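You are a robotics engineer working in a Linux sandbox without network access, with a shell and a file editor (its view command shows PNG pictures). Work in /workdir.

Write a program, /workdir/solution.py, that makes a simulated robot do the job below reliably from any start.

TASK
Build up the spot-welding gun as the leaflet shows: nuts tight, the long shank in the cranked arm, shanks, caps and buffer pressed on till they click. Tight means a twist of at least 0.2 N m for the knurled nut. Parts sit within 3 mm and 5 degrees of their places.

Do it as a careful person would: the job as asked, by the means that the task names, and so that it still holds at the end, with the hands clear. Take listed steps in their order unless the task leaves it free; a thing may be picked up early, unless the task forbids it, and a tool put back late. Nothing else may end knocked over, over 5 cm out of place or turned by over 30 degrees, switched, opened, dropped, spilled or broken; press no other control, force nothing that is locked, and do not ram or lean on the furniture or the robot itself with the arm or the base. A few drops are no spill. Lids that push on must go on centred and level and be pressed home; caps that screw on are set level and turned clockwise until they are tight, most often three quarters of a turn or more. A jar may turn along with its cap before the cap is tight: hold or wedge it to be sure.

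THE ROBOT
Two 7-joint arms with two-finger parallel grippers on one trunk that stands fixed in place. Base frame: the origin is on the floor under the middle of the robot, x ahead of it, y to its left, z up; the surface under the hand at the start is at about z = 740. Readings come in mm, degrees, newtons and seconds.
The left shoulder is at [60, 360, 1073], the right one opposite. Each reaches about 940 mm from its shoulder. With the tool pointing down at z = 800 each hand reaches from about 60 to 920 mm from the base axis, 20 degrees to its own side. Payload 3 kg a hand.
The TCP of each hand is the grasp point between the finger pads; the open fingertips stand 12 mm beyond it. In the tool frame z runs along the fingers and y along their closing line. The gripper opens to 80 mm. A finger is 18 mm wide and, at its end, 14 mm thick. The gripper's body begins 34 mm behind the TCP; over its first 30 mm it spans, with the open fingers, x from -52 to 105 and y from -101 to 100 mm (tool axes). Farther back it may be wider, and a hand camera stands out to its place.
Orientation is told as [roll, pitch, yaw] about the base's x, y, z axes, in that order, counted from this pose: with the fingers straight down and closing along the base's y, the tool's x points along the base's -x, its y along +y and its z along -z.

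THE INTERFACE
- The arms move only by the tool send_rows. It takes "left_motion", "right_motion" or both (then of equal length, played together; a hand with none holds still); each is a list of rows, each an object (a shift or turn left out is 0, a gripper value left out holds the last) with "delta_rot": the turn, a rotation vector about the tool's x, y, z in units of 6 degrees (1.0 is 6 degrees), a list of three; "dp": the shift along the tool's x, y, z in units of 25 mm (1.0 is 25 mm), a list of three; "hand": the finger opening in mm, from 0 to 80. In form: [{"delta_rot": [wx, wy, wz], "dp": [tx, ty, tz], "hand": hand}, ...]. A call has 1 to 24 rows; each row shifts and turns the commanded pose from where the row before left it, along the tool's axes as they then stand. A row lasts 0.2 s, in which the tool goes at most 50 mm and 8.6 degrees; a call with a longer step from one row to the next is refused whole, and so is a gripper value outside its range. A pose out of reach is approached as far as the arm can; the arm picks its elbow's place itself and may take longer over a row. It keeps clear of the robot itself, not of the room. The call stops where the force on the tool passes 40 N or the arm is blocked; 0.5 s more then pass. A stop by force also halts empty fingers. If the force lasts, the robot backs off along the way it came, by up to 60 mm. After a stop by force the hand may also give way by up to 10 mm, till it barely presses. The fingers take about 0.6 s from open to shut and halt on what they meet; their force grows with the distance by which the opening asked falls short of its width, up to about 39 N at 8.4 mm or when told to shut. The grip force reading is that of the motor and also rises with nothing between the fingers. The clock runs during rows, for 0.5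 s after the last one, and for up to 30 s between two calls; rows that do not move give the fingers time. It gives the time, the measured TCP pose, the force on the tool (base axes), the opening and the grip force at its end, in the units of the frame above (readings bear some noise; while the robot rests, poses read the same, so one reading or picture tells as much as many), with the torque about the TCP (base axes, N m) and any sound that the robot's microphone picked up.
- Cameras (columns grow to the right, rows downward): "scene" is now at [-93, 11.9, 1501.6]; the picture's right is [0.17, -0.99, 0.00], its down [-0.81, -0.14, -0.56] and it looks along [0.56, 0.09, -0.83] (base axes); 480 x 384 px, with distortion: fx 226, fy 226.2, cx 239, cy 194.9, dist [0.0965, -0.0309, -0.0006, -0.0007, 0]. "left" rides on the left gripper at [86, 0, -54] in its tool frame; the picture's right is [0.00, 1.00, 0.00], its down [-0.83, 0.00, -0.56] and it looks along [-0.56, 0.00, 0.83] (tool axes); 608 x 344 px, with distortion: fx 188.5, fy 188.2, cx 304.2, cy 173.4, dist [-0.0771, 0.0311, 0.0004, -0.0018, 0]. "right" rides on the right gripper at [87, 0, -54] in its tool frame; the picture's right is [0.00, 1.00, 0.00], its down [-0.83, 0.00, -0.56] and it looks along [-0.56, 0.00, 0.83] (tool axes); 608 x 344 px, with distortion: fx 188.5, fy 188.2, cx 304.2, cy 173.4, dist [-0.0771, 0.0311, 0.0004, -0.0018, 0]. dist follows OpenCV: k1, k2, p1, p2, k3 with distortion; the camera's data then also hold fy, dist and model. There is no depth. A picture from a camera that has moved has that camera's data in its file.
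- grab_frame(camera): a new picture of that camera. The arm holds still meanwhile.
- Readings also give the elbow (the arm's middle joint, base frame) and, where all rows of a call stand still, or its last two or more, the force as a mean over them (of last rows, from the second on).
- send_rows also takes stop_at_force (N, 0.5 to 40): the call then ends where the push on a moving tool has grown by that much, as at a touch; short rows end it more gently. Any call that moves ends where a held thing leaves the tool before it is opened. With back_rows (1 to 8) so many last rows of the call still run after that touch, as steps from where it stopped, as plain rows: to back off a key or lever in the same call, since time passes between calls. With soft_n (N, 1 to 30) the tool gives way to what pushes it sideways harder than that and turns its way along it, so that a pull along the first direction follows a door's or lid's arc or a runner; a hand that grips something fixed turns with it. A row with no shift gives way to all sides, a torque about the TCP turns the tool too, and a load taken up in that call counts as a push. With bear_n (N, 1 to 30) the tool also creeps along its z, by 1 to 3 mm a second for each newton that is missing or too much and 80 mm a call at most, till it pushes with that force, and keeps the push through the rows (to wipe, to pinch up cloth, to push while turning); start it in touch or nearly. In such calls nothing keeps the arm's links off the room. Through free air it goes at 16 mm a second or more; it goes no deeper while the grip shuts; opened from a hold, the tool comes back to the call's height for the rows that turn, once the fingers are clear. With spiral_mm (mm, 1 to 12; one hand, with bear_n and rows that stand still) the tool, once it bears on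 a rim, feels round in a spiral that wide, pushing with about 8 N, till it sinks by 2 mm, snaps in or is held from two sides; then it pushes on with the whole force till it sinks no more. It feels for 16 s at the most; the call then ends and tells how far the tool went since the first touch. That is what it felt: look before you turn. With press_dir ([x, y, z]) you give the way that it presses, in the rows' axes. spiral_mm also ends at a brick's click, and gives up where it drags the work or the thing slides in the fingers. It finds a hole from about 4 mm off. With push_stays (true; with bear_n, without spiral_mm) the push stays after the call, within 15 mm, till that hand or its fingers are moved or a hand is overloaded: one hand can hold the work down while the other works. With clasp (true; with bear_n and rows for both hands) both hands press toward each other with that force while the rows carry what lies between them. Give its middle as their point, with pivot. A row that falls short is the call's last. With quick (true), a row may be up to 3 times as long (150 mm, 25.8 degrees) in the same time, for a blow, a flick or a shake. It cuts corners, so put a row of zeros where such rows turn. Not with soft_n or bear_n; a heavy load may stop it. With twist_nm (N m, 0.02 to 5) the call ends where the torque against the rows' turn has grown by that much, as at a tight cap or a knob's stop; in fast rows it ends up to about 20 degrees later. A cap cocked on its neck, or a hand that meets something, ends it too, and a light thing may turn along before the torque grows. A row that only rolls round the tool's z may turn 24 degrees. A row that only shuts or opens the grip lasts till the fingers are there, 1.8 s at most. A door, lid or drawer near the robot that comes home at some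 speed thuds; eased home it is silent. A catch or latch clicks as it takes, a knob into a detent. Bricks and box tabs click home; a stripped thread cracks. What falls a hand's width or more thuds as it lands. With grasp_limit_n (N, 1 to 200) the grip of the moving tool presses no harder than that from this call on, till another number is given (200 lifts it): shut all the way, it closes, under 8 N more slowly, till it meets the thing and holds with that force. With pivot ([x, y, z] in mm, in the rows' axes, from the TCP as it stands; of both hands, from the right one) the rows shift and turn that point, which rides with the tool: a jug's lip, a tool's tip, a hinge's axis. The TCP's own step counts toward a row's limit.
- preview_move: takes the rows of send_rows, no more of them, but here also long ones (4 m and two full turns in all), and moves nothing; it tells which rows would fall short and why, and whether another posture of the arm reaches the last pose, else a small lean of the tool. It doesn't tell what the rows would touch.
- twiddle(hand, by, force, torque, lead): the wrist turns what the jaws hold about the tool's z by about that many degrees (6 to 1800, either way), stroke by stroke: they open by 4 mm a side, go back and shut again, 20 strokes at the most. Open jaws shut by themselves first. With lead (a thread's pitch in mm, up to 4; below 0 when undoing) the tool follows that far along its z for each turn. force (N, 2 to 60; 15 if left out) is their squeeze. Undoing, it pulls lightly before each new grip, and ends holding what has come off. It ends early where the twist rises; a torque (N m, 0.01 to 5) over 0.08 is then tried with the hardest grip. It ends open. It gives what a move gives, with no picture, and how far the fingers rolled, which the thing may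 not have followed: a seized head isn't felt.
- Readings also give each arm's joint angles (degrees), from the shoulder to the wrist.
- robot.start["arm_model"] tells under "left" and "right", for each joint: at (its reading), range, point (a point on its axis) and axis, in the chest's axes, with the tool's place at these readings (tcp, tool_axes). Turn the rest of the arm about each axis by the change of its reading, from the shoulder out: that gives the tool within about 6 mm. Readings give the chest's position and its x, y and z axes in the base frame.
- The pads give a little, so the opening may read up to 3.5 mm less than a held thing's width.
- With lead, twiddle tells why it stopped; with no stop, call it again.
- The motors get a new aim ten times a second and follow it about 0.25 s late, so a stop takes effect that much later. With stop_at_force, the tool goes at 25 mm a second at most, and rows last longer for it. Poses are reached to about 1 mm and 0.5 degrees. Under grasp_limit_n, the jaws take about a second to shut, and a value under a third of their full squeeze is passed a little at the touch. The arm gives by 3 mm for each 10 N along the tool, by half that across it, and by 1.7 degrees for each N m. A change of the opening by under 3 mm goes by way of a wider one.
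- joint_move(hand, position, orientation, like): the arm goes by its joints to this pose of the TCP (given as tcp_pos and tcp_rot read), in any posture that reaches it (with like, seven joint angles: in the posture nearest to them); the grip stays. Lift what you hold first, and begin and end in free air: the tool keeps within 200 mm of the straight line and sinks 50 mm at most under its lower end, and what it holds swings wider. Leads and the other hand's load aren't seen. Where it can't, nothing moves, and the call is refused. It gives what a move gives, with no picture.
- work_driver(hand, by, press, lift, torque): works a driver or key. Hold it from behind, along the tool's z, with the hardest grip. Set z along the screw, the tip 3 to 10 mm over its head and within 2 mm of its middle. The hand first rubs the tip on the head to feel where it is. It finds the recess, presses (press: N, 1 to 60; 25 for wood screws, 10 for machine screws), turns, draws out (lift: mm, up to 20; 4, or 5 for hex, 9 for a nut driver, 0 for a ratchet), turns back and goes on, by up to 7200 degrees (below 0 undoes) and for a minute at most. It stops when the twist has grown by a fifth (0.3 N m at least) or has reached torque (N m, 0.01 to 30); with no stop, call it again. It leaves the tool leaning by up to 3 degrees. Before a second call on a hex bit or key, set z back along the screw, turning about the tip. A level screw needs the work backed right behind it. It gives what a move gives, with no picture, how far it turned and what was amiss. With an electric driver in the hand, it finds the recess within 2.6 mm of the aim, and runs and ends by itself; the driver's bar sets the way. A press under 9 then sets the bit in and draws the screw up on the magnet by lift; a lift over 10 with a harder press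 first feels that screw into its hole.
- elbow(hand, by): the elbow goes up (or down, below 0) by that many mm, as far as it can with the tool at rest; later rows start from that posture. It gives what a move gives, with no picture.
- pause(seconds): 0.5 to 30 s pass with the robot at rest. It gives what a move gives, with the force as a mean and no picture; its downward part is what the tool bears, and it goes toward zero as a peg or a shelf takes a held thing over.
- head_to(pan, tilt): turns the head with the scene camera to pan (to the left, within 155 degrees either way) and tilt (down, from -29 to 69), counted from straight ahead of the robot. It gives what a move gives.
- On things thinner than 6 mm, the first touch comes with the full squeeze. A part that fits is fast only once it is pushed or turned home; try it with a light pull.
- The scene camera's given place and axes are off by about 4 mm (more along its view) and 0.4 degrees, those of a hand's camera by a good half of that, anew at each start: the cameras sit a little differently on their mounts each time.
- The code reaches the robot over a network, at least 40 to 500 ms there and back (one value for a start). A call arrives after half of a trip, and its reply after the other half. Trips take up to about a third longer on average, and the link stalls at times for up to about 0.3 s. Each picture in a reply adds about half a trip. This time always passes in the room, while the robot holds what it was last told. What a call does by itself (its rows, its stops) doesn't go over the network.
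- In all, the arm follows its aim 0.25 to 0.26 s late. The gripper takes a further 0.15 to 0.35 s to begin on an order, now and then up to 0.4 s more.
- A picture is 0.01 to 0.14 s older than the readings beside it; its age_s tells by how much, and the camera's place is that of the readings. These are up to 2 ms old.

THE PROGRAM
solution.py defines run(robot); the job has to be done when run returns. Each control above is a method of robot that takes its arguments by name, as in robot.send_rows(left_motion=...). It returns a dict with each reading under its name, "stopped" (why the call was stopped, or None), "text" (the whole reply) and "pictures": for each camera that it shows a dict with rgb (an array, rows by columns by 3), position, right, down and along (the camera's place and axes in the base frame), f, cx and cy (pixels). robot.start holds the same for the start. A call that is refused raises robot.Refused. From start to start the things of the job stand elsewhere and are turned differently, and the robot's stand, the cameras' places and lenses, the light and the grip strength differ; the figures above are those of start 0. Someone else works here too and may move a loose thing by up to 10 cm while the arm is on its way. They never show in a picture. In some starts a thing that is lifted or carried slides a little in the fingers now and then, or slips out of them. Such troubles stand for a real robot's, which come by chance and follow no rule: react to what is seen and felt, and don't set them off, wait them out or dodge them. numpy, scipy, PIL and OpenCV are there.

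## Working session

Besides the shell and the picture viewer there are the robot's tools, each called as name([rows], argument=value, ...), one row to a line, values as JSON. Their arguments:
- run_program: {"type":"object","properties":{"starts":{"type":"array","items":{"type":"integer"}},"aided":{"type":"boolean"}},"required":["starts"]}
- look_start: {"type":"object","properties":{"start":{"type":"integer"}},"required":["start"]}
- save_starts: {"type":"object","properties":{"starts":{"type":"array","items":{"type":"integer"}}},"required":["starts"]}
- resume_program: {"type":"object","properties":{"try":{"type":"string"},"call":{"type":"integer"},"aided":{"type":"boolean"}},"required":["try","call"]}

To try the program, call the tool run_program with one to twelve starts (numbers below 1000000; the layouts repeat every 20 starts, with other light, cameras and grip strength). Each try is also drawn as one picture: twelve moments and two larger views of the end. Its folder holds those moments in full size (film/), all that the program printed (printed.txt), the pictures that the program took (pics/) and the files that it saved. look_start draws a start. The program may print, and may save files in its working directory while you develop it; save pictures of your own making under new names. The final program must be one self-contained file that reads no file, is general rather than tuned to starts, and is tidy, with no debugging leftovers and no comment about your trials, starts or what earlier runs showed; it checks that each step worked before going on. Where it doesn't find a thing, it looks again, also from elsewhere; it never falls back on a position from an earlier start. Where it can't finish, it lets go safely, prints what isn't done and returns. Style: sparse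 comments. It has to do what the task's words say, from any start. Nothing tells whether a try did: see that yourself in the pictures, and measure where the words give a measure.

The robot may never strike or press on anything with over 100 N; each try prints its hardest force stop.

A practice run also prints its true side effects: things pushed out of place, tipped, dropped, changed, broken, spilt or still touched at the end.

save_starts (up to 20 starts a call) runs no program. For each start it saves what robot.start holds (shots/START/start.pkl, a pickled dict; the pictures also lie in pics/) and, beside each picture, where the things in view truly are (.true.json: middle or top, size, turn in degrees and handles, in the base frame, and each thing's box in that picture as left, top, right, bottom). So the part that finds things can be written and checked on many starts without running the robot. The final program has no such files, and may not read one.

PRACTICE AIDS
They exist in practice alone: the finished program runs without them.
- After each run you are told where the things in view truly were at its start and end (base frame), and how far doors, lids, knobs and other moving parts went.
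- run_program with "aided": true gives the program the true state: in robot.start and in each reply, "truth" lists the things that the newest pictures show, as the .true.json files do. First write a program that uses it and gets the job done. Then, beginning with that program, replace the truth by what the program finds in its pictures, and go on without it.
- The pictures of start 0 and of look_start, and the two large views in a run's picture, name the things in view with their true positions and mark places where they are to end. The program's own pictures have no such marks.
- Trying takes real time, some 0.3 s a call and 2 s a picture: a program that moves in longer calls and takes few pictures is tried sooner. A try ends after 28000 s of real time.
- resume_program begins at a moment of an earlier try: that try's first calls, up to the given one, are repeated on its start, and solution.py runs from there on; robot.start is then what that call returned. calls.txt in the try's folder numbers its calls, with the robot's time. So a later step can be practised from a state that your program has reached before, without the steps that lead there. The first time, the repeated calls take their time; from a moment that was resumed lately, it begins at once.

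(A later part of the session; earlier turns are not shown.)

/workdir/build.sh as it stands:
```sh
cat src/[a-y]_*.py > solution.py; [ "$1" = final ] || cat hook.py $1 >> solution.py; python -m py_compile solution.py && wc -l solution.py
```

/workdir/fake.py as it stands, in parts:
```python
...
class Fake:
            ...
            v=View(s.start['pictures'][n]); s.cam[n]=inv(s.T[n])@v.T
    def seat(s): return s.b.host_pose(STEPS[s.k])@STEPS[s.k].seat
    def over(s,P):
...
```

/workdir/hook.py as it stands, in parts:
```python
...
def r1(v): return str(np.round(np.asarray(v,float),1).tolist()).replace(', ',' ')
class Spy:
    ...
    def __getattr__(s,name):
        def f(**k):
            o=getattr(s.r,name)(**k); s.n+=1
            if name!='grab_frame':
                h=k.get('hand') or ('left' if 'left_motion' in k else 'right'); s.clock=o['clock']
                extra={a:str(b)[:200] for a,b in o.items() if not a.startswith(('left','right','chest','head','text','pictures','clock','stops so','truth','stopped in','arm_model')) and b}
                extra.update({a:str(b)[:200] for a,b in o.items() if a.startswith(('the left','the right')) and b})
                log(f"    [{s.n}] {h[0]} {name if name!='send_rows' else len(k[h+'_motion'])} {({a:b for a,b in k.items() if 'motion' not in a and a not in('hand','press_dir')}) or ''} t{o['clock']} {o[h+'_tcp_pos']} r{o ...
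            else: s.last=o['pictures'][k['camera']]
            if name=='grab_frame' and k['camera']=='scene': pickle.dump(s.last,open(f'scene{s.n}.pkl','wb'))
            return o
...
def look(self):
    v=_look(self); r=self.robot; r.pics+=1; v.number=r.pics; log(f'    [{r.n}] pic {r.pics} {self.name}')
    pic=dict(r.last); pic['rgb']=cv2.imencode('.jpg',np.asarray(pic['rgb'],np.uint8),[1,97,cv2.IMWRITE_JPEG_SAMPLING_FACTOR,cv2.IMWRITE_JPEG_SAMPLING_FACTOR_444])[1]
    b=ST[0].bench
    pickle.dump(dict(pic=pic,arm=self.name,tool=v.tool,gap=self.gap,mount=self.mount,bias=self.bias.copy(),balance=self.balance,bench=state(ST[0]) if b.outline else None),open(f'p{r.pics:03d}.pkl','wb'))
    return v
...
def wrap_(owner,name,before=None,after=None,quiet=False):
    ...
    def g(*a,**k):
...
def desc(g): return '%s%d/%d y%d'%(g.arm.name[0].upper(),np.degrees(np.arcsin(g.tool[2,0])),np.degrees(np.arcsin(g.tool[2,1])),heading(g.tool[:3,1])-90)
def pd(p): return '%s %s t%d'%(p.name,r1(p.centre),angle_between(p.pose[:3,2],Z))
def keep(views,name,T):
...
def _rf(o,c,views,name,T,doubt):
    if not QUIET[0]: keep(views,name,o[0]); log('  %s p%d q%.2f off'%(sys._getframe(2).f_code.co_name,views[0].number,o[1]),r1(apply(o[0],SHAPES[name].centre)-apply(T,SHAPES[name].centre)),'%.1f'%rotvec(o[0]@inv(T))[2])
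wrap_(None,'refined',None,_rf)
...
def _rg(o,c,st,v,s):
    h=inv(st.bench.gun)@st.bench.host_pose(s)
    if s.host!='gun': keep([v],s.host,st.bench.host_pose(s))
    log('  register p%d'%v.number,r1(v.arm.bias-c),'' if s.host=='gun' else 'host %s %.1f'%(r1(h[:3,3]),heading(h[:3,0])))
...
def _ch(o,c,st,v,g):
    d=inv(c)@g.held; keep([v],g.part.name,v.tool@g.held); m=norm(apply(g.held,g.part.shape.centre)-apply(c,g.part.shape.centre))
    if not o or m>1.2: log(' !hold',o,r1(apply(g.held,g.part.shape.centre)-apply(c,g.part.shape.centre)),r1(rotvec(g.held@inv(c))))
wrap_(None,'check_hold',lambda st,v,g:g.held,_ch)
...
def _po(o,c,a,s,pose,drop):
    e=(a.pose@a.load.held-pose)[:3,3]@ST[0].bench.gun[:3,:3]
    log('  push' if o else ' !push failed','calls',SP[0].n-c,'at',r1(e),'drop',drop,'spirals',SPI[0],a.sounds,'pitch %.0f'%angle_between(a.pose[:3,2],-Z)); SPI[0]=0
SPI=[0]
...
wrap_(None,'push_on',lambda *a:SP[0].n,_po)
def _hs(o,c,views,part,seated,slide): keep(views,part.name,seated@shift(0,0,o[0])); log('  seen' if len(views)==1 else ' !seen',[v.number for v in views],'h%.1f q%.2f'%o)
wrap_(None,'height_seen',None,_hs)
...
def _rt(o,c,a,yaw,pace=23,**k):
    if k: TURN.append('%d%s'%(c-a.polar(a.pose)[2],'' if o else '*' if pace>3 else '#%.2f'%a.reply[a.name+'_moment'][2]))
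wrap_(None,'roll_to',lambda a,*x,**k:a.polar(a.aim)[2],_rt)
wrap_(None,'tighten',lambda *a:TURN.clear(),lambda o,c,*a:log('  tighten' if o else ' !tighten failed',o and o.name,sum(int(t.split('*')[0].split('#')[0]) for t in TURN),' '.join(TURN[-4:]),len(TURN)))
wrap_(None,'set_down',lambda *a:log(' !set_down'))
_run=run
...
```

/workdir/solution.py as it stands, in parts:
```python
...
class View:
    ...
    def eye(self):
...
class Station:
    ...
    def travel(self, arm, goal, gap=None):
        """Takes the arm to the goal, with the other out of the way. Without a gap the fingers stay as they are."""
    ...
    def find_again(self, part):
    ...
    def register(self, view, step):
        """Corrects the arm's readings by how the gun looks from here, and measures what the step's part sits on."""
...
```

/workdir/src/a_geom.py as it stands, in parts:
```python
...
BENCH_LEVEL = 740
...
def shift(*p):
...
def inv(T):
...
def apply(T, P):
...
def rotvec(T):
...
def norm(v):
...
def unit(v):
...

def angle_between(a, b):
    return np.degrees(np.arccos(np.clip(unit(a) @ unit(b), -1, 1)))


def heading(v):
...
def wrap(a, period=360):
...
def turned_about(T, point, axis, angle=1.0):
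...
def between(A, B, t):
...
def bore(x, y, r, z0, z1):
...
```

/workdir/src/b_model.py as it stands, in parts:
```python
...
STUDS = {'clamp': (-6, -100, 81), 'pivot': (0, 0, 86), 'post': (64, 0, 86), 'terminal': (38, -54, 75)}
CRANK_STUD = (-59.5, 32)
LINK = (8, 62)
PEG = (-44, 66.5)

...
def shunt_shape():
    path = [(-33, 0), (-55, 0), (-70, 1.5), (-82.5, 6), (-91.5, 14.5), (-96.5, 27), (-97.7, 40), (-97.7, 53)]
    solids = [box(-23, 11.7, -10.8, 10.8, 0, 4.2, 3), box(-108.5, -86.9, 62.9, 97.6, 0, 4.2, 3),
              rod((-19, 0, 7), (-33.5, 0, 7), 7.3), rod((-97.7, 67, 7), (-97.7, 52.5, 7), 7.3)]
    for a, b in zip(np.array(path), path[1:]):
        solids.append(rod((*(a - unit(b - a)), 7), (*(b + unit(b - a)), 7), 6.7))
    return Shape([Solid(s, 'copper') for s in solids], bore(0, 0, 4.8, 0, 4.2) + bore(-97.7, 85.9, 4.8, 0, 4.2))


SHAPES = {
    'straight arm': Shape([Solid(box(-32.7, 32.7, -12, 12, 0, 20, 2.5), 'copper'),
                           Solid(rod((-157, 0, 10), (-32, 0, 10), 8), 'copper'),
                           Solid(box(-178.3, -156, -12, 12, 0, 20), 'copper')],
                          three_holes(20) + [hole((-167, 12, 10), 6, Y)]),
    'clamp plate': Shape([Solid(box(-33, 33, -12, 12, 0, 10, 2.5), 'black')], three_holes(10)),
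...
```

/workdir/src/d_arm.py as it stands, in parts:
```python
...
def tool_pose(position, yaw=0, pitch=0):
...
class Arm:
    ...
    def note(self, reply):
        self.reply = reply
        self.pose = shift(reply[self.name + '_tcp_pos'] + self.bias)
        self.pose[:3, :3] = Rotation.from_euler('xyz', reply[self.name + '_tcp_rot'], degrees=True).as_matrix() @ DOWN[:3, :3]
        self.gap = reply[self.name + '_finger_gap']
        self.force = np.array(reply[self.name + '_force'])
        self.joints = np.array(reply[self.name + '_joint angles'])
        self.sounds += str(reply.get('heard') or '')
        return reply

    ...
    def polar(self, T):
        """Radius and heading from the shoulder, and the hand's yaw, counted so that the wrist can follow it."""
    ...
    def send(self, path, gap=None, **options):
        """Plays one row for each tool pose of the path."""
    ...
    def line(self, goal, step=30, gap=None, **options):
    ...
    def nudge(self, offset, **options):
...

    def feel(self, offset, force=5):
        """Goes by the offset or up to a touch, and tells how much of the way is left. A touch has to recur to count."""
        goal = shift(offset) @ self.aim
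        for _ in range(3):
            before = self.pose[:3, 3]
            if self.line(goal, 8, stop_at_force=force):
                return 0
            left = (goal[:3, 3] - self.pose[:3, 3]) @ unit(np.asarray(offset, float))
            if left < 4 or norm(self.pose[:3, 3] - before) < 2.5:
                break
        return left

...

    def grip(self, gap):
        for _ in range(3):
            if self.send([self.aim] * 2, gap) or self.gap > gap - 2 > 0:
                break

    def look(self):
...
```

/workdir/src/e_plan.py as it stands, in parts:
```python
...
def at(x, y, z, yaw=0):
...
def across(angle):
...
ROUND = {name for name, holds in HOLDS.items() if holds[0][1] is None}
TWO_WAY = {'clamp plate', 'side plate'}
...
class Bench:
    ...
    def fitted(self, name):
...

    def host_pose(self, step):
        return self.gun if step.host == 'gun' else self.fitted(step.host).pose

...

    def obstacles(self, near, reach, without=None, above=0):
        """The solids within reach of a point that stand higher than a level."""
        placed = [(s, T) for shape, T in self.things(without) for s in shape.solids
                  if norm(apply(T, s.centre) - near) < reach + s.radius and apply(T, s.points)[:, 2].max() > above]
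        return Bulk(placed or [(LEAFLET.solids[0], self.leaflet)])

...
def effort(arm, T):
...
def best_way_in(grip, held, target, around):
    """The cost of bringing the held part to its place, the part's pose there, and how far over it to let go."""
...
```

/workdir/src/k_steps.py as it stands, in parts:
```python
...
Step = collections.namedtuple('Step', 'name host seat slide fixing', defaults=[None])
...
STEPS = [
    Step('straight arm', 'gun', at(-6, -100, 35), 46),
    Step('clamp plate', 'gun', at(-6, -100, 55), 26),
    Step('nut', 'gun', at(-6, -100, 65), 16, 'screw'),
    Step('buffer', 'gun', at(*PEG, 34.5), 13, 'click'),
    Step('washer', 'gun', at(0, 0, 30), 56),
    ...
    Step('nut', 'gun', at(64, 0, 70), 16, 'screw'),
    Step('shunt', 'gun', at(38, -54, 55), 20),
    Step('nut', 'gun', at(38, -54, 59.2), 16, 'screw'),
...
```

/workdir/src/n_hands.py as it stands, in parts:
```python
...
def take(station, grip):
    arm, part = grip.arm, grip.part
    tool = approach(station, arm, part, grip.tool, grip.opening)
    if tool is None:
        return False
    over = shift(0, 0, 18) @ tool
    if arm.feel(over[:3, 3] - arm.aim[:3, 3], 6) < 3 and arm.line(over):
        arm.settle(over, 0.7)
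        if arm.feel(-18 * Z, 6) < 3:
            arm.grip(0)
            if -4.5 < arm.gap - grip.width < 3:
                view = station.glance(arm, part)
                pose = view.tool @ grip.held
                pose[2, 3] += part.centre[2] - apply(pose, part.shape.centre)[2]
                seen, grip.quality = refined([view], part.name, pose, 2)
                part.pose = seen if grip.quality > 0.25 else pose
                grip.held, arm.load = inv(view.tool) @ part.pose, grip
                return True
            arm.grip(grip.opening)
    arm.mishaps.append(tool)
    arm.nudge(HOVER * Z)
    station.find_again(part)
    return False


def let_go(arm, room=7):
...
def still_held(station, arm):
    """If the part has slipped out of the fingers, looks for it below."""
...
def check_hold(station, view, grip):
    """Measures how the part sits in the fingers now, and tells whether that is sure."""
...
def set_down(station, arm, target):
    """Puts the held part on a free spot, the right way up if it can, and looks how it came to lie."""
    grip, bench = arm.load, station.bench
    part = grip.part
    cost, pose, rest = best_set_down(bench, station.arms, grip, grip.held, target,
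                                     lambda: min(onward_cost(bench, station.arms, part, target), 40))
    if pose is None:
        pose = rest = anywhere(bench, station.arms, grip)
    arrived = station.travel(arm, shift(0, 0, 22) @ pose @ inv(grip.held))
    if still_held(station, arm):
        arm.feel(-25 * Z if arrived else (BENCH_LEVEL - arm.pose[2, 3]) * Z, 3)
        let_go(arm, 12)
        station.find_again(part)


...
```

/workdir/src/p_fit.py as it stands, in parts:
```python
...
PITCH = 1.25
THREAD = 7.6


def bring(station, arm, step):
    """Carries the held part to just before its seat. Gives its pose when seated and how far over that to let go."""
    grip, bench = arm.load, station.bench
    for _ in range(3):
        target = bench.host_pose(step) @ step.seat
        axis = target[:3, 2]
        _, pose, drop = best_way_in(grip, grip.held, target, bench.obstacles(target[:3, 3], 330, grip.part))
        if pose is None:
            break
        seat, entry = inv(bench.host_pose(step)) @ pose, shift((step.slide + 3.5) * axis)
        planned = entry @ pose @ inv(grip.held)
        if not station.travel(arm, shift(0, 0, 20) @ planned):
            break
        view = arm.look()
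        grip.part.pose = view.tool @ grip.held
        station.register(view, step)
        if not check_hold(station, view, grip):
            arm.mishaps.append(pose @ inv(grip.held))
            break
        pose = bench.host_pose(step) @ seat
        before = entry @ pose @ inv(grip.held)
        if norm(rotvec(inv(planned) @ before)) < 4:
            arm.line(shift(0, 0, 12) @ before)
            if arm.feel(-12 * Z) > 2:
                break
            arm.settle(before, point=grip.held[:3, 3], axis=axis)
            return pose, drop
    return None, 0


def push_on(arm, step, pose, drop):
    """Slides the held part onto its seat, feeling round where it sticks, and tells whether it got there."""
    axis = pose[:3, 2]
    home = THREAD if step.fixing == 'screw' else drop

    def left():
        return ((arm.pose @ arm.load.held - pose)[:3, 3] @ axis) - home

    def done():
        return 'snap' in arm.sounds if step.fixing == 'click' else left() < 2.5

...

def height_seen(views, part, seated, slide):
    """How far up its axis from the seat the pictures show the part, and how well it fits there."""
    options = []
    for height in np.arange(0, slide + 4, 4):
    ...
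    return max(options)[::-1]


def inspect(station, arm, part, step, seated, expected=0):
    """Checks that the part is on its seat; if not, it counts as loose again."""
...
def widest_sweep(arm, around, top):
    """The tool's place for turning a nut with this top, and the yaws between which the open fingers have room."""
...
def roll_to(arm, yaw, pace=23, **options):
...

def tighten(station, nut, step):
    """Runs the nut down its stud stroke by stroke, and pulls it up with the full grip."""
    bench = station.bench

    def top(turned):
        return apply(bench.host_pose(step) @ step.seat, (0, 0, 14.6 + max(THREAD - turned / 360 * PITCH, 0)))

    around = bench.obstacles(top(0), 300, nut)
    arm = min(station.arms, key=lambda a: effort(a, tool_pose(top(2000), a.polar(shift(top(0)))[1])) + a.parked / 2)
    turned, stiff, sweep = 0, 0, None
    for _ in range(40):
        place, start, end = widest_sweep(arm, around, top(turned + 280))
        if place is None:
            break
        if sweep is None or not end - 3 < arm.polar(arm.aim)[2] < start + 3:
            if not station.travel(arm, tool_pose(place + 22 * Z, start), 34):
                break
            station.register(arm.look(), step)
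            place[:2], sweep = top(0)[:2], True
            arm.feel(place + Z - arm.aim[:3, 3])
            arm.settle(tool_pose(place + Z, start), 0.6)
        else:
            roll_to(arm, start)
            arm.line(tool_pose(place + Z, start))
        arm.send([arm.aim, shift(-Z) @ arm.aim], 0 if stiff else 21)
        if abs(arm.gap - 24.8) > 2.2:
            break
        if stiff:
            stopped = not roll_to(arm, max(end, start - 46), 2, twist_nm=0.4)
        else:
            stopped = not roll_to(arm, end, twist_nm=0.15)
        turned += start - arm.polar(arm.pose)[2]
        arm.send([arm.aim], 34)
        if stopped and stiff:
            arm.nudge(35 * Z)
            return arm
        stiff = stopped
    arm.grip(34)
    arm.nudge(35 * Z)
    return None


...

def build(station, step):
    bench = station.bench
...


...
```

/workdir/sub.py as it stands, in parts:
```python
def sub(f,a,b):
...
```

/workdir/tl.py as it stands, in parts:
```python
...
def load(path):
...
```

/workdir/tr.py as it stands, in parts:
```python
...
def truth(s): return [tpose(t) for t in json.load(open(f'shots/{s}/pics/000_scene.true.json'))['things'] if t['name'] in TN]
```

```bash
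cd /workdir && python sp.py 011_start6:0 011_start4:7 011_start4:8 011_start4:9 011_start6:7 011_start6:8  | cut -c1-230 | head -60; python lg.py 011_start6 | tail -12 | cut -c1-200
```

```text
-- 011_start6:0
[65] r 1  [447.1 161.8 838.6] r[0.2 0.3 90.3] F[-0.1 -0.3 -4.7] M[0.02 0.01 -0.01] gap 15.5
[66] r 8 {saf: 5} [445.9 161.4 814.3] r[0.2 0.1 90.3] F[-0.4 0.1 -4.9] M[0.09 0.0 -0.04] gap 15.5 {touch"}
[67] r 5 {saf: 5} [445.9 161.4 814.6] r[0.2 0.2 90.3] F[-0.4 0.0 -4.8] M[0.04 -0.01 -0.05] gap 15.5 {touch"}
[68] r 3 {'bear_n': 8 'spiral_mm': 3} [445.8 161.4 812.6] r[-0.2 0.4 90.6] F[1.6 2.9 -4.2] M[0.04 -0.06 -0.04] gap 15.5 {sank' 'the right tool went since the first touch': '[-0.4 0.0 -1.7]'}
[69] r 3 {'bear_n': 8 'spiral_mm': 3} [446.5 161.7 811.8] r[0.2 0.7 89.7] F[0.7 -0.3 -2.0] M[0.12 -0.01 0.05] gap 15.5 {sank' 'the right tool went since the first touch': '[0.8 0.1 -0.6]'}
[70] r 3 {'bear_n': 8 'spiral_mm': 5} [445.8 161.4 805.9] r[-0.2 0.8 90.0] F[1.8 2.7 -5.1] M[0.05 -0.04 0.0] gap 15.5 {sank' 'the right tool went since the first touch': '[-0.7 0.0 -5.8]'}
!push failed calls 5 at [0.6 -1.0 17.3] drop 0 spirals 3  pitch 1
[103] r 1  [446.8 162.0 838.4] r[0.1 -0.2 90.2] F[0.7 0.5 -5.4] M[0.03 0.02 0.0] gap 15.7
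[104] r 8 {saf: 5} [446.1 161.6 790.4] r[0.1 -0.2 90.2] F[0.2 -0.9 -5.1] M[-0.03 -0.01 -0.01] gap 15.7 {touch"}
[105] r 1 {saf: 5} [446.1 161.5 790.4] r[0.0 -0.1 90.2] F[-0.1 1.1 -4.9] M[-0.12 0.02 -0.02] gap 15.7 {touch"}
push calls 2 at [0.2 -0.8 0.8] drop 0 spirals 0  pitch 0
-- 011_start4:7
[325] r 1  [495.1 88.4 858.7] r[-0.2 0.1 45.1] F[0.1 -0.7 -0.6] M[0.02 -0.03 -0.03] gap 27.7
[326] r 8 {saf: 5} [495.1 88.9 823.1] r[-0.2 0.1 45.1] F[0.7 0.4 -0.2] M[-0.01 0.02 -0.02] gap 27.7 {touch"}
[327] r 3 {saf: 5} [495.1 88.8 822.7] r[0.1 -0.1 44.7] F[0.6 0.7 0.0] M[0.06 0.0 0.02] gap 27.7 {touch"}
[328] r 3 {'bear_n': 8 'spiral_mm': 3} [495.1 88.9 807.5] r[0.2 -0.9 44.9] F[1.1 0.9 -0.4] M[-0.02 -0.04 0.01] gap 27.8 {sank' 'the right tool went since the first touch': '[-0.3 -0.4 0.2]'}
push calls 3 at [-0.7 0.4 3.5] drop 3 spirals 1  pitch 1
-- 011_start4:8
[351] l 1  [558.7 82.1 818.6] r[0.1 0.0 -30.2] F[0.5 -0.1 -0.1] M[-0.01 0.0 0.01] gap 18.4
[352] l 3 {saf: 5} [559.1 82.0 808.1] r[0.1 0.0 -30.2] F[0.0 -0.7 0.2] M[-0.02 0.0 0.02] gap 18.4
push calls 1 at [0.1 0.4 3.1] drop 3 spirals 0  pitch 0
-- 011_start4:9
[387] r 1  [558.5 82.6 841.8] r[-0.5 10.0 44.4] F[0.2 0.6 -1.1] M[-0.03 0.04 0.04] gap 16.2
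[388] r 5 {saf: 5} [559.0 82.9 813.6] r[-0.5 10.0 44.4] F[-0.1 0.1 -0.2] M[-0.03 0.03 -0.01] gap 16.2 {touch"}
push calls 1 at [0.4 0.1 2.3] drop 1 spirals 0  pitch 10
-- 011_start6:7
[383] l 1  [545.4 89.8 860.3] r[-0.2 0.0 -29.8] F[-0.5 0.3 0.5] M[-0.01 0.01 -0.01] gap 29.0
[384] l 8 {saf: 5} [546.3 89.9 835.2] r[-0.2 0.0 -29.8] F[-0.2 0.8 0.7] M[0.0 0.01 -0.02] gap 29.0 {touch"}
[385] l 5 {saf: 5} [546.2 89.6 824.1] r[0.0 -0.1 -30.2] F[3.6 0.8 0.1] M[0.0 -0.09 0.01] gap 29.0 {touch"}
[386] l 3 {saf: 5} [546.3 89.6 823.8] r[-0.1 0.0 -30.3] F[0.2 0.0 1.1] M[0.02 -0.02 0.01] gap 29.0 {touch"}
[387] l 3 {'bear_n': 8 'spiral_mm': 3} [546.1 89.9 807.3] r[-0.1 0.3 -30.4] F[0.3 -0.7 0.6] M[-0.04 -0.01 0.0] gap 29.0 {sank' 'the left tool went since the first touch': '[-0.1 0.4 -16.5]'}
push calls 4 at [-0.4 0.4 2.3] drop 3 spirals 1  pitch 0
-- 011_start6:8
[417] r 1  [607.7 83.4 818.4] r[-0.1 0.0 45.7] F[0.3 0.2 0.2] M[-0.01 -0.01 0.0] gap 18.4
[418] r 3 {saf: 5} [608.9 83.5 813.3] r[-0.1 0.0 45.7] F[0.0 -0.3 -0.6] M[-0.03 0.04 0.02] gap 18.4 {touch"}
[419] r 3 {'bear_n': 8 'spiral_mm': 3} [605.7 76.0 806.8] r[0.5 0.2 47.2] F[7.7 -2.2 6.9] M[-0.15 -0.14 0.03] gap 18.4 {'the right tool went since the first touch': '[-3.6 -7.5 0.1]'}
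push calls 2 at [7.3 -2.5 1.6] drop 3 spirals 1  pitch 1
 !hold True [-2.2 -0.1 9.6] [-0.3 10.9 -0.1]
STEP 8 small bush t664.6 pic60
 !search small bush [666.8 -216.7 746.7]
 !review 3 last p64 forgot [] found ['small bush [716.7 -292.5 747.0] t0'] missing []
 !take failed
 !seen [68, 69, 70] h-1.9 q0.25
STEP 9 pin t742.2 pic70
 !seen [74, 75, 76] h-0.4 q0.05
 !search pin [609.2 83.4 775.0]
 !review 3 last p79 forgot [] found ['pin [595.6 98.7 767.9] t85'] missing []
 choose inf None None 1s
END calls 469 pics 79 sim 824.5 real 1185 cpu 87 MB 362
```

```bash
cd /workdir && python -c "
import json;d=json.load(open('shots/0/pics/000_scene.true.json'))
for t in d['things'][9:]: print({k:v for k,v in t.items() if k!='box'})
print([k for k in d])"; grep -h "host" runs/011*/log.txt | head -20; cat sub.py; ls runs/011_start4 | grep -v "^p[0-9]"
```

```text
{'name': 'braided copper shunt', 'centre': [485.0, 353.0, 747.0], 'size': [121.0, 109.0, 19.0], 'yaw': 166.0, 'tilt': 0, 'foot_top_z': [737.0, 757.0]}
{'name': 'knurled nut', 'centre': [248.0, 62.0, 747.0], 'size': [26.0, 25.0, 15.0], 'yaw': 168.0, 'tilt': 0, 'foot_top_z': [740.0, 755.0]}
{'name': 'knurled nut', 'centre': [275.0, -273.0, 747.0], 'size': [26.0, 25.0, 15.0], 'yaw': 76.0, 'tilt': 0, 'foot_top_z': [740.0, 755.0]}
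{'name': 'knurled nut', 'centre': [268.0, -182.0, 747.0], 'size': [26.0, 25.0, 15.0], 'yaw': 166.0, 'tilt': 0, 'foot_top_z': [740.0, 755.0]}
{'name': 'knurled nut', 'centre': [373.0, -184.0, 747.0], 'size': [26.0, 25.0, 15.0], 'yaw': 78.0, 'tilt': 0, 'foot_top_z': [740.0, 755.0]}
{'name': 'knurled nut', 'centre': [331.0, 12.0, 747.0], 'size': [26.0, 25.0, 15.0], 'yaw': 138.0, 'tilt': 0, 'foot_top_z': [740.0, 755.0]}
{'name': 'rubber buffer', 'centre': [395.0, -393.0, 749.0], 'size': [18.0, 18.0, 19.0], 'yaw': 71.0, 'tilt': 0, 'foot_top_z': [740.0, 759.0]}
['time_s', 'things']
  register p71 [-0.0 0.9 -0.5] host [-0.8 0.7 35.0] -0.1
  register p79 [0.2 -0.1 -0.4] host [-1.1 0.6 35.0] -0.5
  register p67 [0.5 0.1 -0.0] host [-0.3 0.2 35.0] 0.9
  register p73 [-0.1 0.1 0.1] host [-0.3 0.3 35.0] 1.1
def sub(f,a,b):
    f='/workdir/'+f; t=open(f).read(); assert t.count(a)==1,(f,a,t.count(a)); open(f,'w').write(t.replace(a,b))
def between(f,a,z,b):
    f='/workdir/'+f; t=open(f).read(); assert t.count(a)==1,(f,a,t.count(a)); i=t.index(a); j=t.index(z,i+1) if z else len(t); open(f,'w').write(t[:i]+b+t[j:])
calls.txt
film
film.png
items.pkl
log.txt
pics
printed.txt
scene3.pkl
solution.py
survey.pkl
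```

```bash
cd /workdir && cat > /tmp/e1.py <<'EOF'
import sys; sys.path.insert(0,'/workdir')
from sub import *
sub('src/a_geom.py','''def angle_between(a, b):''','''def sideways(v, axis):
    return v - (v @ axis) * axis


def angle_between(a, b):''')
between('src/d_arm.py','    def feel(self','    def grip(self','''    def feel(self, offset, force=5, pace=3):
        """Goes by the offset or up to a touch, and tells how much of the way is left. A touch has to recur to count."""
        goal = shift(offset) @ self.aim
        for _ in range(4):
            before = self.pose[:3, 3]
            if self.line(goal, pace, stop_at_force=force):
                return 0
            left = (goal[:3, 3] - self.pose[:3, 3]) @ unit(np.asarray(offset, float))
            if left < 1.5 or norm(self.pose[:3, 3] - before) < 2:
                break
        return left

    def corrected(self, goal, point, offset):
        """The command, moved by the offset and turned about the tool's point toward the goal."""
        return shift(offset) @ turned_about(self.aim, apply(self.aim, point), rotvec(goal @ inv(self.pose)), 0.55)

    def settle(self, goal, within=0.4, point=(0, 0, 0), axis=Z):
        """Steps on until the readings, not only the command, put the tool's point at the goal across the axis."""
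        for _ in range(6):
            error = apply(goal, point) - apply(self.pose, point)
            if norm(error - 0.7 * (error @ axis) * axis) < within and norm(rotvec(goal @ inv(self.pose))) < 2.5 * within:
                break
            self.line(self.corrected(goal, point, 0.7 * error))

    def steer(self, goal, point, axis, force, pace=1.5):
        """Goes down the axis to the goal or a touch, in stages that follow the readings and yield to side forces."""
        rest = self.force
        for _ in range(30):
            push = sideways(self.force - rest, axis)
            goal = shift(0.1 * push * (norm(push) > 2)) @ goal
            error, before = apply(goal, point) - apply(self.pose, point), apply(self.pose, point)
            if error @ axis > -0.8 or (self.force - rest) @ axis > force + 3:
                break
            stage = 0.7 * sideways(error, axis) + max(error @ axis, -4) * axis
            free = self.line(self.corrected(goal, point, stage), pace, stop_at_force=force)
            if not free and (before - apply(self.pose, point)) @ axis < 1.2:
                break

''')
sub('src/b_model.py',"LINK = (8, 62)","LINK = (8, 62)\nFAR_LUG = (-97.7, 85.9)")
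sub('src/b_model.py',"bore(-97.7, 85.9, 4.8, 0, 4.2)","bore(*FAR_LUG, 4.8, 0, 4.2)")
between('src/e_plan.py','    def host_pose(self','    def obstacles(self','''    def seat(self, step):
        T = (self.gun if step.host == 'gun' else self.fitted(step.host).pose) @ step.seat
        if step.name == 'shunt':
            terminal = apply(self.gun, (*STUDS['terminal'][:2], 55))
            T = at(*terminal, heading(apply(T, (*FAR_LUG, 0)) - terminal) - heading(FAR_LUG))
        return T

    def move_host(self, host, pose):
        host.pose = pose
        for part in self.parts:
            if part.step and part.step.host == host.name:
                part.pose = self.seat(part.step)

''')
sub('src/k_steps.py',"Step('shunt', 'gun', at(38, -54, 55), 20)","Step('shunt', 'cranked arm', at(38, -54, 20), 20)")
between('src/p_fit.py','def bring(','def height_seen(','''def bring(station, arm, step):
    """Carries the held part to just before its seat. Gives its pose when seated and how far over that to let go."""
    grip, bench = arm.load, station.bench
    for _ in range(3):
        target = bench.seat(step)
        _, pose, drop = best_way_in(grip, grip.held, target, bench.obstacles(target[:3, 3], 330, grip.part))
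        if pose is None:
            break
        spin, entry = inv(target) @ pose, shift(0, 0, step.slide + RUN_IN)
        planned = pose @ entry @ inv(grip.held)
        if not station.travel(arm, shift(0, 0, 15) @ planned):
            break
        view = arm.look()
        grip.part.pose = view.tool @ grip.held
        station.register(view, step)
        if not check_hold(station, view, grip):
            arm.mishaps.append(pose @ inv(grip.held))
            break
        pose = bench.seat(step) @ spin
        before = pose @ entry @ inv(grip.held)
        if norm(rotvec(inv(planned) @ before)) < 4:
            arm.line(shift(0, 0, 12) @ before)
            if arm.feel(-12 * Z) > 2:
                break
            arm.settle(before, 0.8, grip.held[:3, 3], pose[:3, 2])
            return pose, drop
    return None, 0


def push_on(arm, step, pose, drop):
    """Slides the held part onto its seat, feeling round where it sticks, and tells whether it got there."""
    axis, held, click = pose[:3, 2], arm.load.held, step.fixing == 'click'
    home = THREAD if step.fixing == 'screw' else drop
    goal = pose @ shift(0, 0, home - (0 if drop else 3)) @ inv(held)

    def left():
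        return (arm.pose @ held - pose)[:3, 3] @ axis - home

    def done(within):
        return 'snap' in arm.sounds if click else left() < within

    arm.sounds = ''
    if step.name in ROUND:
        arm.steer(goal, held[:3, 3], axis, 5, 2)
    else:
        # A long part tips in the fingers when it is forced, so it is tried lightly at several spots.
        for offset in [0 * X] + [1.1 * across(angle) for angle in (0, 180, 90, 270, 45, 225, 135, 315)]:
            arm.steer(shift(offset) @ goal, held[:3, 3], axis, 2.5)
            if done(5):
                break
            arm.nudge(4 * axis)
    if not click and not done(2.5):
        arm.feel(-(left() + 2) * axis, 10, 2)
    for width in (3, 3, 5):
        if done(4.5) or left() < -8:
            break
        arm.send([arm.aim] * 3, bear_n=25 if click else 8, spiral_mm=width, press_dir=(-axis @ arm.aim[:3, :3]).tolist())
        if click and not done(0) and left() < 4:
            arm.feel(-12 * axis, 32, 1.5)
    return done(4.5) and left() > -8 and norm(sideways((arm.pose @ held - pose)[:3, 3], axis)) < 4.5


def line_up_link(bench, arm, pose):
    """With the small bush in the link hole, swings the cranked arm till the hole is over the cylinder's eye."""
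    crank = bench.fitted('cranked arm')
    pivot = crank.pose[:3, 3]
    swing = turned_about(np.eye(4), pivot, Z, wrap(heading(apply(bench.gun, (*LINK, 0)) - pivot) - heading(pose[:3, 3] - pivot)))
    if norm(rotvec(swing)) < 0.8:
        return pose
    arm.settle(shift((swing @ pose - pose)[:3, 3]) @ arm.pose, 0.6)
    bench.move_host(crank, swing @ crank.pose)
    return swing @ pose


''')
sub('src/p_fit.py',"THREAD = 7.6\n","THREAD = 7.6\nRUN_IN = 9\n")
between('src/p_fit.py','def tighten(','def build(','''def tighten(station, nut, step):
    """Runs the nut down its stud stroke by stroke, and pulls it up with the full grip. Gives the arm that did it."""
    bench = station.bench

    def top(turned):
        return apply(bench.seat(step), (0, 0, 14.6 + max(THREAD - turned / 360 * PITCH, 0)))

    around = bench.obstacles(top(0), 300, nut)
    arm = min(station.arms, key=lambda a: effort(a, tool_pose(top(2000), a.polar(shift(top(0)))[1])) + a.parked / 2)
    turned, stiff, there, tight = 0, 0, False, False
    for _ in range(40):
        place, start, end = widest_sweep(arm, around, top(turned + 280))
        if place is None:
            break
        if not there or not end - 3 < arm.polar(arm.aim)[2] < start + 3:
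            if not station.travel(arm, tool_pose(place + 22 * Z, start), 34):
                break
            station.register(arm.look(), step)
            place[:2], there = top(0)[:2], True
            arm.feel(place + Z - arm.aim[:3, 3])
            arm.settle(tool_pose(place + Z, start), 0.6)
        else:
            roll_to(arm, start)
            arm.line(tool_pose(place + Z, start))
        arm.send([arm.aim, shift(-Z) @ arm.aim], 0 if stiff else 19)
        if abs(arm.gap - 24.3) > 2.7:
            break
        if stiff:
            stopped = not roll_to(arm, max(end, start - 46), 2, twist_nm=0.3)
            tight = stopped or arm.moment[2] > (0.26 if stiff == 1 else 0.22)
        else:
            stopped = not roll_to(arm, end, twist_nm=0.15)
        turned += start - arm.polar(arm.pose)[2]
        stiff = stiff + 1 if stopped or arm.moment[2] > 0.15 else 0
        arm.send([arm.aim], 34)
        if tight:
            break
    arm.grip(34)
    arm.nudge(35 * Z)
    return arm if tight else None


def fit_part(station, arm, step):
    part, bench = arm.load.part, station.bench
    for _ in range(2):
        pose, drop = bring(station, arm, step)
        if pose is None or push_on(arm, step, pose, drop):
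            break
        failed, pose = pose, None
        arm.feel(max(step.slide + RUN_IN - (inv(failed) @ arm.pose @ arm.load.held)[2, 3], 1) * failed[:3, 2], 15)
        arm.mishaps.append(failed @ inv(arm.load.held))
        if arm.gap < arm.load.width - 5:
            break
    if pose is None:
        if still_held(station, arm):
            set_down(station, arm, bench.seat(step))
        return False
    if step.name == 'small bush':
        pose = line_up_link(bench, arm, pose)
    let_go(arm)
    if step.fixing == 'screw':
        arm = tighten(station, part, step)
        if arm is None:
            station.find_again(part)
            return False
    if not inspect(station, arm, part, step, pose):
        return False
    part.step, part.pose = step, pose if part.name in TWO_WAY else bench.seat(step)
    return True


''')
sub('src/p_fit.py',"        target = bench.host_pose(step) @ step.seat\n        if not bench.loose","        target = bench.seat(step)\n        if not bench.loose")
sub('src/d_arm.py',"        self.joints = np","        self.moment = np.array(reply[self.name + '_moment'])\n        self.joints = np")
sub('src/n_hands.py',"arm.feel(-25 * Z if arrived else (BENCH_LEVEL - arm.pose[2, 3]) * Z, 3)","arm.feel(-25 * Z if arrived else (BENCH_LEVEL - arm.pose[2, 3]) * Z, 3, 2)")
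sub('src/n_hands.py',"if arm.feel(over[:3, 3] - arm.aim[:3, 3], 6) < 3 and","if arm.feel(over[:3, 3] - arm.aim[:3, 3], 6, 5) < 3 and")
sub('hook.py',"h=inv(st.bench.gun)@st.bench.host_pose(s)","hp=st.bench.gun if s.host=='gun' else st.bench.fitted(s.host).pose; h=inv(st.bench.gun)@hp")
sub('hook.py',"keep([v],s.host,st.bench.host_pose(s))","keep([v],s.host,hp)")
sub('hook.py',"            else: s.last=o['pictures'][k['camera']]","            else: s.last=o['pictures'][k['camera']]; s.truth=o.get('truth') or []; s.truth=s.truth.get('things',[]) if isinstance(s.truth,dict) else s.truth")
sub('hook.py',"pickle.dump(dict(pic=pic,","pickle.dump(dict(truth=r.truth,pic=pic,")
sub('hook.py',"def pd(p): return '%s %s t%d'%(p.name,r1(p.centre),angle_between(p.pose[:3,2],Z))","""def tru(name,T):
    c=apply(T,SHAPES[name].centre); w=name.split()
    ts=[t for t in getattr(SP[0],'truth',[]) if 'centre' in t and all(x in t['name'].split() for x in w)]
    if not ts: return ''
    t=min(ts,key=lambda t:norm(t['centre']-c)); return ' <T%s t%d%s>'%(r1(t['centre']-c),t.get('tilt',0),'' if name in ROUND else ' y%.0f'%wrap(t['yaw']-heading(T[:3,0]),180))
def pd(p): return '%s %s t%d'%(p.name,r1(p.centre),angle_between(p.pose[:3,2],Z))+tru(p.name,p.pose)""")
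sub('hook.py',"'%.1f'%rotvec(o[0]@inv(T))[2])","'%.1f'%rotvec(o[0]@inv(T))[2],tru(name,o[0]))")
sub('hook.py',"r1(rotvec(g.held@inv(c))))","r1(rotvec(g.held@inv(c))),tru(g.part.name,v.tool@g.held))")
sub('hook.py',"'h%.1f q%.2f'%o)","'h%.1f q%.2f'%o,tru(part.name,seated))")
sub('hook.py',"wrap_(None,'set_down'","wrap_(Arm,'steer',None,lambda o,c,*a:PECK.append(1))\nwrap_(None,'set_down'")
sub('hook.py',"SPI=[0]","SPI=[0]; PECK=[]")
sub('hook.py',"'spirals',SPI[0],a.sounds,'pitch %.0f'%angle_between(a.pose[:3,2],-Z)); SPI[0]=0","'pecks',len(PECK),'spirals',SPI[0],a.sounds,'pitch %.0f'%angle_between(a.pose[:3,2],-Z)); SPI[0]=0; PECK.clear()")
sub('hook.py',"'' if o else '*' if pace>3 else '#%.2f'%a.reply[a.name+'_moment'][2]","('' if o else '*')+('' if pace>3 else '#%.2f'%a.reply[a.name+'_moment'][2])")
sub('fake.py',"return s.b.host_pose(STEPS[s.k])@STEPS[s.k].seat","return s.b.seat(STEPS[s.k])")
EOF
python /tmp/e1.py; grep -n "host_pose" src/* *.py | grep -v solution.py; grep -h "twist_nm': 0.4" runs/011_start[14]/log.txt | cut -c1-170 | head -8; cat dry.py | head -30
```

```text
dry.py:16:        target=b.host_pose(st)@st.seat
    [187] l 24 {'twist_nm': 0.4} t386.0 [546.4 196.2 823.9] r[0.0 -0.1 29.9] F[-0.3 -0.7 0.1] M[0.07 0.1 -0.07] gap 24.5 gf 26.2 q[17 20 2 135 -2 25 50] 
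    [197] l 24 {'twist_nm': 0.4} t403.0 [546.3 196.2 823.6] r[0.2 0.0 30.1] F[-2.6 2.9 2.4] M[-0.05 -0.03 -0.03] gap 24.2 gf 25.8 q[17 20 1 134 -1 26 50] 
    [207] l 24 {'twist_nm': 0.4} t419.9 [546.8 196.6 823.6] r[0.0 0.3 30.4] F[1.2 -0.2 0.1] M[0.01 -0.02 -0.02] gap 24.2 gf 26.6 q[18 20 1 134 0 26 49] 
    [217] l 24 {'twist_nm': 0.4} t437.2 [546.4 196.1 823.9] r[-0.1 -0.1 30.4] F[-2.6 3.1 2.5] M[0.0 -0.02 -0.02] gap 24.2 gf 25.7 q[18 20 0 135 0 25 49] 
    [227] l 24 {'twist_nm': 0.4} t454.9 [546.5 196.2 823.3] r[0.0 0.0 30.5] F[-1.0 -0.3 0.6] M[-0.01 -0.03 -0.03] gap 24.2 gf 25.5 q[19 20 0 134 0 25 49] 
    [237] l 24 {'twist_nm': 0.4} t472.0 [546.6 196.6 823.5] r[0.0 0.1 30.2] F[-0.5 0.1 0.7] M[-0.07 -0.13 -0.06] gap 24.5 gf 26.4 q[19 20 0 134 0 26 48] 
    [247] l 24 {'twist_nm': 0.4} t490.1 [546.3 196.3 823.4] r[0.1 0.1 29.9] F[-2.6 0.1 0.5] M[-0.08 -0.02 -0.03] gap 24.4 gf 25.9 q[19 20 0 134 1 26 48] 
    [257] l 24 {'twist_nm': 0.4} t507.9 [545.9 196.0 823.8] r[0.0 0.1 29.7] F[-3.2 2.2 2.0] M[0.02 -0.01 0.06] gap 24.5 gf 25.8 q[20 20 -1 134 1 26 48] 
from lay import *
import glob
def bench_for(s):
    b,L,R=layout(s); gx,gy=b.gun[:2,3]
    f=glob.glob(f'/workdir/runs/0[01][09]_start{s}/survey.pkl')
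    if f:
        d=pickle.load(open(f[-1],'rb'))
        if len(d['parts'])==20:
            b=Bench(d['gun'],d['tray'],d['leaflet']); b.parts=[Part(n,T) for n,T,_,_ in d['parts']]
    b.outline=Solid(box(gx-276,gx+430,gy-620,gy+660,0,2000),edges=False)
    return b,(L,R)
def desc(g): return '%s%d/%d'%(g.arm.name[0].upper(),np.degrees(np.arcsin(g.tool[2,0])),np.degrees(np.arcsin(g.tool[2,1])))
def dry(s,upto=20,loud=False):
    b,arms=bench_for(s); o=[]; t=time.time()
    for k,st in enumerate(STEPS[:upto]):
        target=b.host_pose(st)@st.seat
        for tries in range(5):
            ps=b.loose(st.name); t1=time.time()
            c,a=choose(b,arms,ps,target); dt=time.time()-t1; slow=' %.0fs'%dt if dt>5 else ''
            if a is None or c==np.inf: o.append(f'**{k} {st.name} FAIL**'); p=ps[0]; break
            if a[0]=='fit':
                p=a[1].part
                if c>6.5 or loud: o.append(f'{k} {st.name} {c:.1f} {desc(a[1])}{slow}')
                break
            if a[0]=='relay':
                g=a[1]; p=g.part; c2,T,rest=best_set_down(b,arms,g,g.held,target,lambda:onward_cost(b,arms,p,target)); p.pose=rest
                o.append(f'{k} {st.name} relay {c:.1f} {desc(g)} t{angle_between(T[:3,2],Z):.0f}{slow}')
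            else:
                p=a[1]; p.pose=a[4]@p.pose; o.append(f'{k} {st.name} drag {c:.1f} {a[2].name[0]} {a[4][:2,3].round().astype(int).tolist()}{slow}')
        else: o.append('**LOOP**')
```

```bash
cd /workdir && cat > /tmp/e2.py <<'EOF'
import sys; sys.path.insert(0,'/workdir')
from sub import *
sub('src/d_arm.py',"        self.moment = np.array(reply[self.name + '_moment'])\n","")
between('src/p_fit.py',"        if stiff:\n            stopped","        arm.send([arm.aim], 34)","""        if stiff:
            tight, stiff = not roll_to(arm, max(end, start - 46), 2, twist_nm=twist_wanted), False
            twist_wanted = max(twist_wanted - 0.035, 0.21)
        else:
            stiff = not roll_to(arm, end, twist_nm=0.15)
            twist_wanted = twist_wanted if stiff else 0.28
        turned += start - arm.polar(arm.pose)[2]
""")
sub('src/p_fit.py',"    turned, stiff, there, tight = 0, 0, False, False\n","    turned, twist_wanted = 0, 0.28\n    there = stiff = tight = False\n")
sub('dry.py',"b.host_pose(st)@st.seat","b.seat(st)")
EOF
python /tmp/e2.py; export OMP_NUM_THREADS=1; time python fake.py 0 | tail -5; python lg.py f0 | head -30; grep -h "  push" runs/f0/log.txt | head -30
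```

```text
fitted 20
== f0
SURVEY gun [495.4 90.6 739.4] missing [] cpu 54
STEP 10 side plate t587.6 pic61
 choose 8.0 drag [-52.0 30.0] 5s
 !search side plate [278.3 141.4 745.0]
 !review 3 last p65 forgot [] found ['side plate [278.4 141.5 744.8] t0'] missing []
END calls 833 pics 111 sim 1376.8 real 166 cpu 168 MB 320
  push calls 15 at [-0.0 -0.0 -0.3] drop 0 pecks 1 spirals 0  pitch 0
  push calls 10 at [-0.0 -0.0 -0.3] drop 0 pecks 1 spirals 0  pitch 0
  push calls 6 at [0.0 0.0 7.7] drop 0 pecks 1 spirals 0  pitch 0
  push calls 7 at [-0.0 -0.0 0.3] drop 0 pecks 1 spirals 1 snap pitch 10
  push calls 13 at [0.0 0.0 14.0] drop 14 pecks 1 spirals 0  pitch 0
  push calls 17 at [-0.0 -0.0 -0.0] drop 0 pecks 1 spirals 0  pitch 0
  push calls 16 at [-0.0 -0.0 0.0] drop 0 pecks 1 spirals 0  pitch 10
  push calls 15 at [0.1 -0.0 3.0] drop 3 pecks 1 spirals 0  pitch 10
  push calls 4 at [0.1 -0.0 3.0] drop 3 pecks 1 spirals 0  pitch 0
  push calls 9 at [-0.0 -0.1 1.0] drop 1 pecks 1 spirals 0  pitch 0
  push calls 10 at [-0.0 -0.0 -0.2] drop 0 pecks 1 spirals 0  pitch 10
  push calls 6 at [-0.0 0.0 7.6] drop 0 pecks 1 spirals 0  pitch 0
  push calls 6 at [0.0 -0.0 7.6] drop 0 pecks 1 spirals 0  pitch 0
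  push calls 8 at [0.0 -0.0 0.4] drop 0 pecks 1 spirals 0  pitch 10
  push calls 6 at [0.0 0.0 7.7] drop 0 pecks 1 spirals 0  pitch 0
  push calls 6 at [0.0 0.0 7.7] drop 0 pecks 1 spirals 0  pitch 18
  push calls 7 at [-0.0 0.7 -0.0] drop 0 pecks 1 spirals 1 snap pitch 0
  push calls 8 at [0.0 -0.1 0.1] drop 0 pecks 1 spirals 1 snap pitch 0
  push calls 5 at [-0.0 1.0 0.0] drop 0 pecks 1 spirals 1 snap pitch 0
  push calls 6 at [-0.0 -0.3 -0.0] drop 0 pecks 1 spirals 1 snap pitch 10
real	2m49.626s
user	2m45.706s
sys	0m2.220s
```

```bash
cd /workdir && sh build.sh && cp solution.py bak/012.py
```

```text
2062 solution.py
```

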